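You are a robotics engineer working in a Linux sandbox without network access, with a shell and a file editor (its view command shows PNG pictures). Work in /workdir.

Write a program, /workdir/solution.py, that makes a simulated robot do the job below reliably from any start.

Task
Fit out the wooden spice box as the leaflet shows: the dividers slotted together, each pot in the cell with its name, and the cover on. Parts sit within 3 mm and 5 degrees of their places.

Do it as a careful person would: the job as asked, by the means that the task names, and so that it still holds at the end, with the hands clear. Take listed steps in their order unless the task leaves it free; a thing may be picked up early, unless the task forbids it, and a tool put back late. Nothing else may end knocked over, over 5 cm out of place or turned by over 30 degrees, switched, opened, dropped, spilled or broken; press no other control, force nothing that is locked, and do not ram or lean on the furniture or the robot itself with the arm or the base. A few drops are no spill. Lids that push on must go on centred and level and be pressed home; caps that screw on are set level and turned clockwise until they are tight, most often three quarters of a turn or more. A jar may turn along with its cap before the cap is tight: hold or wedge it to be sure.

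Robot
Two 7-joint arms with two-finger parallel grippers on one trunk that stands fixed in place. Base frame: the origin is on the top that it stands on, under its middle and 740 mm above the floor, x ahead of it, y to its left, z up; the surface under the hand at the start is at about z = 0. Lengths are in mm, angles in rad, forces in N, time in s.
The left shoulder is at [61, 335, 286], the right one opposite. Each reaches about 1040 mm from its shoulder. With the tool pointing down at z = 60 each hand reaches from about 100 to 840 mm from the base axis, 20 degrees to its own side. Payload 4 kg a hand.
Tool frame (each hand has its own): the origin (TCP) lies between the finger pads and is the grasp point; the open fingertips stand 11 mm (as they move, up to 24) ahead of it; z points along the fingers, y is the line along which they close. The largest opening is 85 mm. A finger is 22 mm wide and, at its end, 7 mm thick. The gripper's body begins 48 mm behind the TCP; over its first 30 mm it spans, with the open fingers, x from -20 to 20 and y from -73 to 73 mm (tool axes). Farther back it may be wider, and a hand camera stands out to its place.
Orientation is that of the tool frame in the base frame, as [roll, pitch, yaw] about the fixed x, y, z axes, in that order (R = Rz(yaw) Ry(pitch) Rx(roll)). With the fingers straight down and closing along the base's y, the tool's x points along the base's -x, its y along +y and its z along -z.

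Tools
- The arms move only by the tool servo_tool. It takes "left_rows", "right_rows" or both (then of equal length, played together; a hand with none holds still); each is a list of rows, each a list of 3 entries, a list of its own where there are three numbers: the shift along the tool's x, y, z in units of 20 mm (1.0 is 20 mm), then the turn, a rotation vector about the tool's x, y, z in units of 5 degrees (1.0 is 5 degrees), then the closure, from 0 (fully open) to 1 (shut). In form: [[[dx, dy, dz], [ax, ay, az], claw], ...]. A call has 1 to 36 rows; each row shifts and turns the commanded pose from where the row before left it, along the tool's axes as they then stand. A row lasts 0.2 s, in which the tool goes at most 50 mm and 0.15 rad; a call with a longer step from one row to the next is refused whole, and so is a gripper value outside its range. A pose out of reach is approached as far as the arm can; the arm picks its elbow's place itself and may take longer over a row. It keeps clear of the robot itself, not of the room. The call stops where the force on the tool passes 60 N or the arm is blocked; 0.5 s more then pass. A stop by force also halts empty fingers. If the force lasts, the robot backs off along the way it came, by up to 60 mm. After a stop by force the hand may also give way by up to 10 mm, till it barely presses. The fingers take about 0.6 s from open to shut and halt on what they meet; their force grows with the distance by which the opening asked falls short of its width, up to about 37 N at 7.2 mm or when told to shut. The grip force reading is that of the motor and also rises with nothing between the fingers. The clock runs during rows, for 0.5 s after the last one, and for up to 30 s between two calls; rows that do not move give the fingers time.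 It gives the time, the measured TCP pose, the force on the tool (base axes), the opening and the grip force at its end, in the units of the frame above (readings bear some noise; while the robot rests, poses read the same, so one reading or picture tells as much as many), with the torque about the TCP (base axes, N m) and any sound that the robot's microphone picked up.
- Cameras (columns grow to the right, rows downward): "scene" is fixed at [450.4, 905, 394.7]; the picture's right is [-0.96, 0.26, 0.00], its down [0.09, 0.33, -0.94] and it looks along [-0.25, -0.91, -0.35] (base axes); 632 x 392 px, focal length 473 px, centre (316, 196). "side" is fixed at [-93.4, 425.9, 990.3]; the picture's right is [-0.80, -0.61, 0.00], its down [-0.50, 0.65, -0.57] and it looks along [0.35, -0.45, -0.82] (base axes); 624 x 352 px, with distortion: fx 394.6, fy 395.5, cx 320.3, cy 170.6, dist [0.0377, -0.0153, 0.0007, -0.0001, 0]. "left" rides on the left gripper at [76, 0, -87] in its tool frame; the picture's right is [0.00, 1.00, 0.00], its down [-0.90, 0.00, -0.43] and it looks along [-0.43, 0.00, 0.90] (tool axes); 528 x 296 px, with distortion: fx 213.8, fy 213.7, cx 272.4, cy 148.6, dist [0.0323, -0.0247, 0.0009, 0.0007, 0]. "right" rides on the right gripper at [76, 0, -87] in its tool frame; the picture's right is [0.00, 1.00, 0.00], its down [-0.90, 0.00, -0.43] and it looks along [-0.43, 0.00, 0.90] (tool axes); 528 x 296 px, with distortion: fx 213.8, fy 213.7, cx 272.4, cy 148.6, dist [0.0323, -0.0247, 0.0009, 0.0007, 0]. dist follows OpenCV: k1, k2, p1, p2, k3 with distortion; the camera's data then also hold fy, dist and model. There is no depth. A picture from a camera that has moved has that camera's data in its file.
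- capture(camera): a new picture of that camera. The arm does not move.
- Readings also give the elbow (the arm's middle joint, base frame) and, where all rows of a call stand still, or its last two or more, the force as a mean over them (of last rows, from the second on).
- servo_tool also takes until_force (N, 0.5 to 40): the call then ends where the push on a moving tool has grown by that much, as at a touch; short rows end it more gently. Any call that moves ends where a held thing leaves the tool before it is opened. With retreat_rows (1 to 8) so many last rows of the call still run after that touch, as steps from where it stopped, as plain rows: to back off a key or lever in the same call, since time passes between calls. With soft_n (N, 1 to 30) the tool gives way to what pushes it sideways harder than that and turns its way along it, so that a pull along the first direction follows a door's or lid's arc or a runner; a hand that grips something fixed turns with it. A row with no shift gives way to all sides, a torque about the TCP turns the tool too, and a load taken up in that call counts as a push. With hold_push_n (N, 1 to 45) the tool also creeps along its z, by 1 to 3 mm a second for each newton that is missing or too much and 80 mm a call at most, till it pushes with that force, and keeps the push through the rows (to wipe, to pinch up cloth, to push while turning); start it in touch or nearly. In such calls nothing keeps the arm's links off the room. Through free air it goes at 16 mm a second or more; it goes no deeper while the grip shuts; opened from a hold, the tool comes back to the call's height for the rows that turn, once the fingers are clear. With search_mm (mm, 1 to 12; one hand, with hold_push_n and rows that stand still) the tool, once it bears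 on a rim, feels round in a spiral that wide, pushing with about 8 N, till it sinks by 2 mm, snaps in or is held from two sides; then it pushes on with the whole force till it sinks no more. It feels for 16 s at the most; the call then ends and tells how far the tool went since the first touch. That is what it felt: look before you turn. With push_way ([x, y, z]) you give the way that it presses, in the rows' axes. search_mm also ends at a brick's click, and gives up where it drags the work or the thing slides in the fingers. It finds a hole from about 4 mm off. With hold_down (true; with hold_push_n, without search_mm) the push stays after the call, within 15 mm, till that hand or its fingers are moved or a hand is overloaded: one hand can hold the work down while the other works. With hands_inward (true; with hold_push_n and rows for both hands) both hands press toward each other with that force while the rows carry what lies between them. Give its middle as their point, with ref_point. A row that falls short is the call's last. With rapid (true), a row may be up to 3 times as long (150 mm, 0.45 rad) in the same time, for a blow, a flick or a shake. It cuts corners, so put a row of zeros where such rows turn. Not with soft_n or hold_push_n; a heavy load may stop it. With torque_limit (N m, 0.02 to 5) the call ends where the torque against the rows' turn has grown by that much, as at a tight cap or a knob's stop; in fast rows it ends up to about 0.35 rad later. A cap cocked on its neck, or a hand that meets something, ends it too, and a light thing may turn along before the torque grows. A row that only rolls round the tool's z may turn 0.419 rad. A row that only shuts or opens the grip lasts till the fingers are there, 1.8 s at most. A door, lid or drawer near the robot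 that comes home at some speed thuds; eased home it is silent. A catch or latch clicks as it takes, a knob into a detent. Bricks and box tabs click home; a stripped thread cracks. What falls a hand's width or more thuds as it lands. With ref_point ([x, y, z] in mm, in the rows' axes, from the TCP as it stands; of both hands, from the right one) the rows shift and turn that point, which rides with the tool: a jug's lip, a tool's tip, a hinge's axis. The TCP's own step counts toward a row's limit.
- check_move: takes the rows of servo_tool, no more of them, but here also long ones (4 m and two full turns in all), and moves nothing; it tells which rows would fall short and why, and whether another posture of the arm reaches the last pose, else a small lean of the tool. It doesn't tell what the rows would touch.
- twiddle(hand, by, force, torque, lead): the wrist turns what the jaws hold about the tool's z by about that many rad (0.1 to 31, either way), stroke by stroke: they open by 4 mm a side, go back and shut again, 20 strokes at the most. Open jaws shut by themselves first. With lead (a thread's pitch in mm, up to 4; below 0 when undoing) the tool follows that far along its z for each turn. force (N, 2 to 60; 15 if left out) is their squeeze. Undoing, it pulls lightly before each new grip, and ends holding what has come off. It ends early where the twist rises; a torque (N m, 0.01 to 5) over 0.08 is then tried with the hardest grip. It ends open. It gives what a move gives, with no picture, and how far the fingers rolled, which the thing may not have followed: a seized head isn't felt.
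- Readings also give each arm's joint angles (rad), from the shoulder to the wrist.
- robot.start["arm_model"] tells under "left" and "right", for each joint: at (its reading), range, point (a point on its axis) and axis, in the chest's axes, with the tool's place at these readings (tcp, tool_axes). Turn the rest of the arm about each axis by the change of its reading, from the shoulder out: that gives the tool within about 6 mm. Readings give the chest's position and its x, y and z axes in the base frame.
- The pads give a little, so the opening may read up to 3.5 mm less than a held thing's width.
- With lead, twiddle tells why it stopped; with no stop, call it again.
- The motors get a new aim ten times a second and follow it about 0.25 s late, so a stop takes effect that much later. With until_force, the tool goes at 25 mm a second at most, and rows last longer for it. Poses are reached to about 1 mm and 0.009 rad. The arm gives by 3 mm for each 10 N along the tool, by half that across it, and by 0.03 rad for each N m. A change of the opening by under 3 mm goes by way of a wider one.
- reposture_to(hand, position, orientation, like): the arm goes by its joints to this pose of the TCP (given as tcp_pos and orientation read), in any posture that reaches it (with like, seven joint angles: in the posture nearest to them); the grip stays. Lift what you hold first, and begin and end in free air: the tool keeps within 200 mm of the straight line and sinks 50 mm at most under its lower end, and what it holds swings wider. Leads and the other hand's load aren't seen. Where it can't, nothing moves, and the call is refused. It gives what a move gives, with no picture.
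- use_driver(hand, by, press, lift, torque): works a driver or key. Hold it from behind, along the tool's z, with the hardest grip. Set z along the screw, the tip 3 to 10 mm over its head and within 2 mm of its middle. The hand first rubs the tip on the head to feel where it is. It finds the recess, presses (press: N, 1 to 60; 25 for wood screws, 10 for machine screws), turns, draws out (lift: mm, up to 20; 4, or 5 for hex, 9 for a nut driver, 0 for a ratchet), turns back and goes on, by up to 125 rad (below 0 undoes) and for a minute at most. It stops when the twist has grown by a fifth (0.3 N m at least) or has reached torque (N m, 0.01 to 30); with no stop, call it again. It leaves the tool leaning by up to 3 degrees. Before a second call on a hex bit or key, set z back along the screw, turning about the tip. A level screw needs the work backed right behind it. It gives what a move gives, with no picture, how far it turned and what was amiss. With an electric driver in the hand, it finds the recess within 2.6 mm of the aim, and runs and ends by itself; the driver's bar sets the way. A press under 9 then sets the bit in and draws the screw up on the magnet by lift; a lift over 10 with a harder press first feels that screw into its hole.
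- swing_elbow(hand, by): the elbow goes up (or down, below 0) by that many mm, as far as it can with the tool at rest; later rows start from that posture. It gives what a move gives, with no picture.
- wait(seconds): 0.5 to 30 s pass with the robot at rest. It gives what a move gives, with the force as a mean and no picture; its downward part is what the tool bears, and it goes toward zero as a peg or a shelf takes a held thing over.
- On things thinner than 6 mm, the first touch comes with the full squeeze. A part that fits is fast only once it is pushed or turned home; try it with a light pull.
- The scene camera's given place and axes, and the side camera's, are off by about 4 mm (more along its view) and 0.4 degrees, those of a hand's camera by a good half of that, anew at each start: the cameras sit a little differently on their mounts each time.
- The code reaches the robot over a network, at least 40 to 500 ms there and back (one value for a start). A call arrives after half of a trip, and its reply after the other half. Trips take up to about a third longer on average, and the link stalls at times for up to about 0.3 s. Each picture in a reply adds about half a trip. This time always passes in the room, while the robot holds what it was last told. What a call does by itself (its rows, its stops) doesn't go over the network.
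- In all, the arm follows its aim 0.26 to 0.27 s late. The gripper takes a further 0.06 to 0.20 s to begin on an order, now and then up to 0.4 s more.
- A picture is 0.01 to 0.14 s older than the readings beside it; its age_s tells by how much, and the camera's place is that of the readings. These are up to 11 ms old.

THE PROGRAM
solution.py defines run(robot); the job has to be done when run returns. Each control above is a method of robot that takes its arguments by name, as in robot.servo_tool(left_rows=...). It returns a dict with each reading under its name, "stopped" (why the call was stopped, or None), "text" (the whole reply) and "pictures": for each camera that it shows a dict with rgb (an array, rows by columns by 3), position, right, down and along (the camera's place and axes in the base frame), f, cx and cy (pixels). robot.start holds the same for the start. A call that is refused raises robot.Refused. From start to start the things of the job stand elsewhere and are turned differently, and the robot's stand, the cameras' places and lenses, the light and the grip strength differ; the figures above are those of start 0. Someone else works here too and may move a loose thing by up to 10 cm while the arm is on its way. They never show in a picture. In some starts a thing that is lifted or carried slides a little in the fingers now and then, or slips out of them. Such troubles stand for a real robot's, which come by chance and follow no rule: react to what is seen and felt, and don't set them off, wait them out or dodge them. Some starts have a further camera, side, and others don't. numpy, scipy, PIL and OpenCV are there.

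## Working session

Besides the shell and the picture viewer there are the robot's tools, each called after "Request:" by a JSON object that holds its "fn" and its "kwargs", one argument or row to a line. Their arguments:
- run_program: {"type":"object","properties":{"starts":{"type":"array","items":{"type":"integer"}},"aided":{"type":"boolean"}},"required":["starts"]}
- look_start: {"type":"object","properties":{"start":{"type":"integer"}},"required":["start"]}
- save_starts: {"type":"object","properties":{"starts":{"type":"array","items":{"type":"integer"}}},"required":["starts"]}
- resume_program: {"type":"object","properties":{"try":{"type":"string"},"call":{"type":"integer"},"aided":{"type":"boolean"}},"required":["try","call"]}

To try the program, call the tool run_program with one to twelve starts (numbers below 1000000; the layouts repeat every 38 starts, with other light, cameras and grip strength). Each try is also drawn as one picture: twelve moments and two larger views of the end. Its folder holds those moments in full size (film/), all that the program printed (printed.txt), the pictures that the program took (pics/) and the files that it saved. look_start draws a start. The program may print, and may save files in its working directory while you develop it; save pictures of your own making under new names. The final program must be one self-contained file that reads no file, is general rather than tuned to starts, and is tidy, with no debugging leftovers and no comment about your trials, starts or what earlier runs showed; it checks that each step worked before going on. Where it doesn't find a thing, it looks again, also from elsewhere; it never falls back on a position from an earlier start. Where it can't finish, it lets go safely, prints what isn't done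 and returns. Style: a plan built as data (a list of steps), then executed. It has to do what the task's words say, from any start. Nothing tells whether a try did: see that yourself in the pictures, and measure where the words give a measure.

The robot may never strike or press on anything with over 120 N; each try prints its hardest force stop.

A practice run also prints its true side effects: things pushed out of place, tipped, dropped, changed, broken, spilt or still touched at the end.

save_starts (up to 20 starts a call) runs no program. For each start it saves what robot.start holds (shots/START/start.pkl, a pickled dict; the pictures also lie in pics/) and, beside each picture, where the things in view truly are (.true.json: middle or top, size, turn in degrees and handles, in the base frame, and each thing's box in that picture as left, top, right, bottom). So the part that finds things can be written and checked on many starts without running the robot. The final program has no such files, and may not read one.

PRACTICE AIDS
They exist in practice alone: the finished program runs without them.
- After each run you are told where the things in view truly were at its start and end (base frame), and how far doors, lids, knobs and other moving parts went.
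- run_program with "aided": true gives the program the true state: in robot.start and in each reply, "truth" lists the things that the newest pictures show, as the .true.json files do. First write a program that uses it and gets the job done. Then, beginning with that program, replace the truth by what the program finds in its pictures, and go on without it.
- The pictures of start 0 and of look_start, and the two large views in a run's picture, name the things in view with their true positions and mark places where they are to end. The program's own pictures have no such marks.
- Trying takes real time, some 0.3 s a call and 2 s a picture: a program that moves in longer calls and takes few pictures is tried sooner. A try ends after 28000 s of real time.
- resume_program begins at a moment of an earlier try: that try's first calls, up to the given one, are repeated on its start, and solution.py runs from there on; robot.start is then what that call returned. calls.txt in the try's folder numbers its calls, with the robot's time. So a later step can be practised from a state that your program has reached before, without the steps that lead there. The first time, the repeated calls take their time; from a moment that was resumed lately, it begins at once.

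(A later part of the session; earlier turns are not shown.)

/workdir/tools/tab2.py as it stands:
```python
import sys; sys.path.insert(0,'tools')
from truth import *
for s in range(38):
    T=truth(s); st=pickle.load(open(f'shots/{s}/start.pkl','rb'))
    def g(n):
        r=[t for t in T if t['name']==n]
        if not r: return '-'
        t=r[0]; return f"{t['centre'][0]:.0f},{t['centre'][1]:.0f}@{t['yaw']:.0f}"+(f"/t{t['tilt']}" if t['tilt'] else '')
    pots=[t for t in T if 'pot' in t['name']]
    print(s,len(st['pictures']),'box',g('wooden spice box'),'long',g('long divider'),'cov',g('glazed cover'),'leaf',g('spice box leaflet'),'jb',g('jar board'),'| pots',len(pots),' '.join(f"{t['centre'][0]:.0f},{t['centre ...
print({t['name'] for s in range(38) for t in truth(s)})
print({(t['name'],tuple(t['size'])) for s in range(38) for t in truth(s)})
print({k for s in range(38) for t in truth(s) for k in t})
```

```bash
cd /workdir && cat tools/sheet.py tools/v0.py tools/truth.py && python3 tools/tab2.py | head -60 && ls runs/008_start4 runs/008_start4/pics | head -60 && cat runs/008_start4/printed.txt | head -60
```

```text
import cv2,pickle,numpy as np,sys
def load(p):
    if p.endswith('.pkl'):
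        return list(pickle.load(open(p,'rb'))['pictures'].values())[0]['rgb'][...,::-1]
    return cv2.imread(p)
def sheet(ims,cols,scale,out='/workdir/tmp/a.png'):
    h=max(i.shape[0] for i in ims); w=max(i.shape[1] for i in ims)
    ims=[cv2.copyMakeBorder(i,0,h-i.shape[0],0,w-i.shape[1],cv2.BORDER_CONSTANT) for i in ims]
    ims=[cv2.resize(i,None,fx=scale,fy=scale,interpolation=cv2.INTER_CUBIC if scale>=1 else cv2.INTER_AREA) for i in ims]
    while len(ims)%cols: ims.append(ims[0]*0)
    cv2.imwrite(out,np.vstack([np.hstack(ims[i:i+cols]) for i in range(0,len(ims),cols)]))
if __name__=='__main__':
    sheet([load(p) for p in sys.argv[4:]],int(sys.argv[2]),float(sys.argv[3]),sys.argv[1])
import numpy as np, cv2, pickle, glob
from scipy.spatial.transform import Rotation as Rot
from scipy.optimize import least_squares
from scipy.ndimage import map_coordinates
np.set_printoptions(precision=3,suppress=True,linewidth=200)
class V:
    def __init__(s,f):
        d=pickle.load(open(f,'rb')); s.d=d; p=list(d['pictures'].values())[0]; s.rgb=p['rgb']; s.p=p
        R=np.array([p['right'],p['down'],p['along']]).T; u,_,vt=np.linalg.svd(R); s.R=u@vt; s.t=np.array(p['position'])
        s.img=s.rgb.astype(float)
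    def pose(s,c): return s.R@Rot.from_rotvec(c[3:]).as_matrix(), s.t+s.R@c[:3]
    def proj(s,P,c=np.zeros(6)):
        R,t=s.pose(c); q=(P-t)@R; x=q[...,0]/q[...,2]; y=q[...,1]/q[...,2]
        k1,k2,p1,p2,k3=s.p['dist']; r=x*x+y*y; g=1+r*(k1+r*k2)
        return np.stack([s.p['f']*(x*g+2*p1*x*y+p2*(r+2*x*x))+s.p['cx'],s.p['fy']*(y*g+p1*(r+2*y*y)+2*p2*x*y)+s.p['cy']],-1)
    def samp(s,uv): return np.stack([map_coordinates(s.img[...,k],[uv[...,1],uv[...,0]],order=1,mode='nearest') for k in range(3)],-1)
    def rect(s,F,xs,ys,z,c):
        X,Y=np.meshgrid(xs,ys); P=np.stack([X,Y,X*0+z],-1)@F[0].T+F[1]
        uv=s.proj(P,c).astype(np.float32); return cv2.remap(s.rgb,uv[...,0],uv[...,1],cv2.INTER_CUBIC)
def Rz(a): return Rot.from_euler('z',a).as_matrix()
import json,glob,pickle,sys
def truth(s):
    th={}
    for c in ['scene','side','left','right']:
        try: d=json.load(open(f'/workdir/shots/{s}/pics/000_{c}.true.json'))
        except Exception as e: continue
        for t in d['things']:
            th[(t['name'],tuple(t['centre']))]=t
    return list(th.values())
0 4 box 356,-93@177 long 383,364@-95 cov 239,137@98/t5 leaf 592,-8@-88 jb 365,-350@-90 | pots 6 498,-460 362,-517 329,-241 493,-296 227,-357 215,-269
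1 4 box 307,-130@-142 long 415,350@-90 cov 261,149@-32/t3 leaf 651,-120@-89 jb 415,-400@-90 | pots 6 548,-483 255,-313 268,-392 364,-549/T17 286,-521 479,-320
2 4 box 335,-130@-90 long 421,348@-89 cov 263,116@-162/t3 leaf 638,-19@-89 jb 415,-400@-90 | pots 6 490,-409 373,-552 478,-328 281,-334 509,-549 372,-344
3 4 box 300,-86@178 long 315,350@-90 cov 184,121@11/t4 leaf 533,-57@-92 jb 315,-400@-90 | pots 6 457,-423 172,-232 286,-324 242,-454 263,-580 359,-210
4 4 box 442,-300@141 long 187,117@-45 cov 302,-130@42/t6 leaf 627,-19@-44 jb 718,-407@-44 | pots 6 794,-560 600,-489/T90 627,-246/T90 877,-493 537,-480 573,-186
5 4 box 335,-130@-90 long 415,346@-88 cov 273,91@179/t4 leaf 632,-21@-87 jb 419,-405@-91 | pots 6 430,-512 273,-355 480,-414 452,-85 352,-495 479,-318
6 4 box 331,-131@-86 long 415,350@-90 cov 244,145@-27/t3 leaf 646,-73@-89 jb 415,-400@-90 | pots 6 303,-301 369,-545/T20 484,-219/T90 268,-436 480,-551/T16 472,-117
7 4 box 386,-131@153 long 415,350@-90 cov 285,98@0/t5 leaf 645,-53@-90 jb 415,-400@-90 | pots 6 468,-306 558,-342 289,-346 371,-515 496,-570 418,-382
8 4 box 399,-279@-45 long 122,114@-47 cov 251,-76@147 leaf 546,1@-43 jb - | pots 6 524,-244 706,-488 722,-295 448,-463 696,-632 678,-385
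9 4 box 296,-119@-180 long 370,360@-94 cov 298,149@-89 leaf 583,-46@-92 jb 365,-350@-90 | pots 6 325,-241 501,-409 512,-332 412,-286 329,-517 212,-370
10 4 box 326,-93@-18 long 365,400@-90 cov 212,191@102/t4 leaf 577,-3@-91 jb 365,-350@-90 | pots 6 230,-313 222,-399 496,-316 402,-262 375,-516 494,-392
11 4 box 373,-121@-7 long 415,342@-93 cov 305,108@70/t5 leaf 645,-67@-89 jb 431,-394@-90 | pots 6 407,-580 286,-385 501,-504 281,-489 470,-428 237,-296
12 4 box 328,-131@75 long 415,350@-90 cov 315,124@-173/t5 leaf 636,-41@-89 jb 415,-400@-90 | pots 6 294,-341 501,-560 476,-97 521,-356/T19 556,-469/T90 365,-578
13 4 box 185,-80@-90 long 271,395@-89 cov 100,153@-173/t3 leaf 492,-25@-88 jb 265,-350@-90 | pots 6 208,-241 404,-313 340,-141 196,-526/T90 378,-437 120,-419
14 4 box 312,-123@-172 long 378,398@-92 cov 223,166@7/t4 leaf 587,-45@-90 jb 365,-350@-90 | pots 6 386,-397 482,-393 293,-469 250,-338 427,-498/T18 204,9
15 4 box 367,-138@19 long 401,338@-87 cov 365,121@91 leaf 616,-44@-91 jb 415,-400@-90 | pots 6 254,-308 522,-395/T19 277,-386 280,-491 402,-380 553,-474
16 4 box 335,-130@-90 long 417,344@-91 cov 245,140@-128/t3 leaf 637,-7@-92 jb 415,-400@-90 | pots 6 392,-440 307,-520/T18 251,-300 433,-569 479,-237 332,-311
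17 4 box 245,-134@49 long 415,350@-90 cov 253,131@-164/t3 leaf 635,-80@-90 jb 415,-400@-90 | pots 6 535,-345 308,-365/T19 282,-466 409,-572 438,-285 494,-198
18 4 box 335,-130@-90 long 410,339@-92 cov 346,119@166 leaf 630,-29@-84 jb 418,-395@-88 | pots 6 489,-369 475,-502 385,-574 242,-329 271,-421 315,-325/T25
19 4 box 185,20@-90 long 273,488@-93 cov 411,446@-94/t5 leaf 487,59@-89 jb 265,-250@-90 | pots 6 269,-404/T13 250,-298 189,-420 331,-56 223,-134 112,-235
20 4 box 358,-337@-106 long 117,107@-46 cov 279,-61@-46 leaf 548,3@-43 jb 644,-454@-59 | pots 6 556,-255 738,-572 440,-139 518,-190 656,-627 727,-471
21 4 box 292,-115@178 long 372,386@-91 cov 346,195@5 leaf 580,19@-87 jb 365,-350@-90 | pots 6 284,-502 425,-458 492,-355 334,-393 445,-277 237,-305
22 4 box 335,-130@-90 long 423,339@-92 cov 294,111@77/t5 leaf 642,-75@-93 jb - | pots 6 457,-177 415,-516 356,-408 539,-359 543,-504 301,-482
23 4 box 268,-141@-33 long 409,351@-92 cov 253,156@149/t4 leaf 633,-27@-85 jb 415,-400@-90 | pots 6 466,-114 304,-533 552,-514 304,-443/T16 400,-563 296,-361
24 4 box 331,-86@1 long 371,385@-89 cov 246,155@-2/t4 leaf 586,-18@-90 jb 353,-368@-88 | pots 6 438,-417 306,-477 491,-315 294,-386 439,-517/T15 212,-289
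25 4 box 339,-138@-94 long 417,341@-89 cov 262,171@103/t4 leaf 631,-127@-90 jb - | pots 6 270,-464 492,-477 362,-488 292,-346 484,-208 512,-570/T19
26 4 box 362,-139@-178 long 422,348@-93 cov 234,155@-18/t3 leaf 625,-11@-91 jb 415,-400@-90 | pots 6 440,-388 527,-517 549,-350 354,-320 248,-303 276,-479
27 4 box 231,-140@-87 long 323,352@-92 cov 214,119@-90/t7 leaf 536,-82@-93 jb 315,-400@-90 | pots 6 444,-352 179,-454/T90 257,-563 361,-388 348,-309 183,-342
28 4 box 349,-120@168 long 411,348@-95 cov 209,122@173/t3 leaf 627,-28@-92 jb 413,-406@-91 | pots 6 443,-366 343,-514 544,-381 252,-303 424,-522 306,-410/T19
29 4 box 335,-130@-90 long 410,339@-89 cov 330,147@-178/t7 leaf 636,-87@-86 jb 415,-400@-90 | pots 6 351,-492 467,-235 459,-104 341,-574 260,-415 261,-297
30 4 box 491,-221@140 long 117,117@-45 cov 207,-100@57/t6 leaf 580,-34@-45 jb 644,-426@-44 | pots 6 755,-443 713,-569/T18 552,-500 423,-331 647,-486 313,-233
31 4 box 339,-141@-90 long 432,342@-91 cov 256,192@177/t3 leaf 650,-72@-90 jb 415,-400@-90 | pots 6 527,-363/T16 420,-371 488,-148 297,-372 498,-468 476,-579
32 4 box 235,-129@-87 long 289,352@-87 cov 186,110@-1/t5 leaf 541,-33@-89 jb 315,-400@-90 | pots 6 322,-566 322,-410 451,-359 370,-176 197,-540 158,-287
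33 4 box 394,-287@-58 long 123,121@-43 cov 265,-52@140 leaf 565,-17@-47 jb - | pots 6 695,-541 517,-487 579,-274/T17 587,-557 831,-451 718,-380
34 4 box 280,-128@39 long 428,353@-88 cov 275,103@178/t4 leaf 642,-79@-89 jb 415,-400@-90 | pots 6 473,-262/T31 446,-198 345,-422 350,-498 543,-496 288,-334
35 4 box 241,-87@66 long 372,402@-92 cov 232,183@73/t5 leaf 594,-24@-91 jb 365,-350@-90 | pots 6 407,-350 449,-200 408,-435 510,-322 249,-299 404,-31
36 4 box 372,-108@3 long 405,353@-88 cov 251,147@-66/t4 leaf 628,-62@-90 jb 415,-400@-90 | pots 6 550,-379 432,-399 375,-277 559,-467 276,-469 352,-576
37 4 box 433,-274@133 long 116,119@-43 cov 262,-61@138 leaf 582,-15@-45 jb 647,-414@-45 | pots 6 680,-286/T13 795,-376 696,-537 624,-488 601,-325 497,-438
{'short divider', 'jar board', 'glazed cover', 'turmeric pot', 'salt pot', 'spice box leaflet', 'mustard pot', 'chilli pot', 'wooden spice box', 'divider board', 'cardamom pot', 'cumin pot', 'long divider'}
{('wooden spice box', (208.0, 144.0, 38.0)), ('jar board', (250.0, 170.0, 12.0)), ('spice box leaflet', (420.0, 193.0, 265.0)), ('cumin pot', (50.0, 50.0, 48.0)), ('glazed cover', (208.0, 144.0, 59.0)), ('divider board', (450.0, 160.0, 21.0)), ('mustard pot', (50.0, 50.0, 48.0)), ('chilli pot', (50.0, 50.0, 48.0)), ('salt pot', (50.0, 50.0, 48.0)), ('long divider', (187.0, 4.0, 26.0)), ('turmeric pot', (50.0, 50.0, 48.0)), ('short divider', (123.0, 4.0, 26.0)), ('cardamom pot', (50.0, 50.0, 48.0))}
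{'centre', 'size', 'foot_top_z', 'tilt', 'box', 'yaw', 'name'}
runs/008_start4:
calls.txt
data.pkl
film
film.png
pics
printed.txt
solution.py

runs/008_start4/pics:
000_left.json
000_left.png
000_right.json
000_right.png
000_scene.json
000_scene.png
000_side.json
000_side.png
004_right.json
004_right.png
008_left.json
008_left.png
010_left.json
010_left.png
014_right.json
014_right.png
017_right.json
017_right.png
019_right.json
019_right.png
022_right.json
022_right.png
024_right.json
024_right.png
027_right.json
027_right.png
029_right.json
029_right.png
032_right.json
032_right.png
034_right.json
034_right.png
037_right.json
037_right.png
039_right.json
039_right.png
042_right.json
042_right.png
044_right.json
044_right.png
047_right.json
047_right.png
051_left.json
051_left.png
053_left.json
053_left.png
056_left.json
056_left.png
058_left.json
058_left.png
straightened right
survey right [-0.485, 0.084, 0.124, 1.379, -0.01, 1.681, -0.969] [-0.59  0.09 -0.    1.38 -0.    1.68 -0.99] 6.8
survey left [0.702, 0.049, -0.065, 1.419, 0.005, 1.677, 0.806] [0.77 0.05 0.   1.42 0.   1.68 0.81] 12.2
survey left [0.747, 0.112, -0.094, 1.375, 0.253, 1.908, 0.778] [0.83 0.11 0.   1.38 0.24 1.91 0.79] 14.2
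park [0.66, -0.023, -0.096, 1.1, -0.038, 1.019, 0.037] [54.9, 341.5, 707.6]
survey right [-0.012, 0.002, -0.36, 1.463, 0.002, 1.677, -1.913] [ 0.35 -0.01 -0.    1.47  0.    1.68 -1.92] 20.5
box right [-0.332, 0.353, -0.466, 2.07, 0.223, 0.77, 0.122] [ 0.04  0.31 -0.    2.08 -0.    0.75  0.36] 24.7
box right [0.227, 0.407, 0.066, 1.913, -0.035, 0.824, -1.895] [ 0.18  0.41 -0.    1.91  0.    0.82 -1.93] 29.2
turmeric pot right [-0.38, 1.169, 0.175, 0.449, -0.454, 1.337, -2.119] [-0.41  1.17 -0.    0.45 -0.29  1.32 -2.16] 32.9
turmeric pot right [-0.016, 1.019, 0.227, 0.878, 0.106, 1.066, -1.042] [-0.1   1.02 -0.    0.87  0.33  1.09 -1.15] 36.6
chilli pot right [-0.216, 0.675, 0.03, 1.449, -0.023, 1.014, -0.798] [-0.23  0.67 -0.    1.45  0.    1.01 -0.82] 39.1
chilli pot right [-0.026, 0.836, 0.421, 1.189, -0.332, 1.19, -2.096] [-0.23  0.82 -0.    1.18 -0.    1.16 -2.32] 42.6
cardamom pot right [0.344, 0.846, 0.302, 1.138, -0.237, 1.19, -2.147] [ 0.2   0.84 -0.    1.13  0.    1.17 -2.3 ] 45.3
cardamom pot right [0.169, 0.696, -0.059, 1.401, 0.045, 1.04, -0.836] [ 0.21  0.69 -0.    1.4   0.    1.04 -0.81] 48.8
salt pot right [-0.103, 1.035, 0.019, 0.843, 0.148, 0.951, -0.482] [-0.11  1.03 -0.    0.85  0.17  0.95 -0.49] 52.0
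NO VIEW salt pot
mustard pot right [-0.356, 0.541, -0.108, 1.73, 0.073, 0.871, -0.304] [-0.28  0.54 -0.    1.73  0.    0.87 -0.24] 54.9
mustard pot right [-0.061, 0.642, 0.276, 1.546, -0.202, 0.986, -1.627] [-0.23  0.64 -0.    1.54 -0.01  0.97 -1.79] 58.4
cumin pot right [0.44, 0.714, 0.152, 1.381, -0.108, 1.059, -1.847] [ 0.36  0.71 -0.    1.38  0.    1.05 -1.93] 61.2
cumin pot right [0.152, 0.616, -0.23, 1.606, 0.168, 0.935, -0.513] [ 0.3   0.6  -0.    1.61  0.    0.93 -0.38] 64.8
cover left [0.977, 0.532, -0.204, 1.559, 0.119, 1.061, -0.379] [ 1.11  0.52  0.    1.57  0.    1.05 -0.28] 72.0
cover left [1.262, 0.62, 0.185, 1.386, -0.117, 1.147, -1.794] [ 1.16  0.62  0.    1.38  0.    1.14 -1.89] 75.9
dividers left [1.351, 0.178, 0.18, 2.325, -0.058, 0.646, -1.916] [ 1.2   0.18  0.    2.32 -0.01  0.65 -1.98] 78.6
dividers left [0.794, 0.372, -0.202, 2.089, 0.003, 1.028, -0.213] [ 0.95  0.36  0.    2.1  -0.07  1.03 -0.13] 82.4
```

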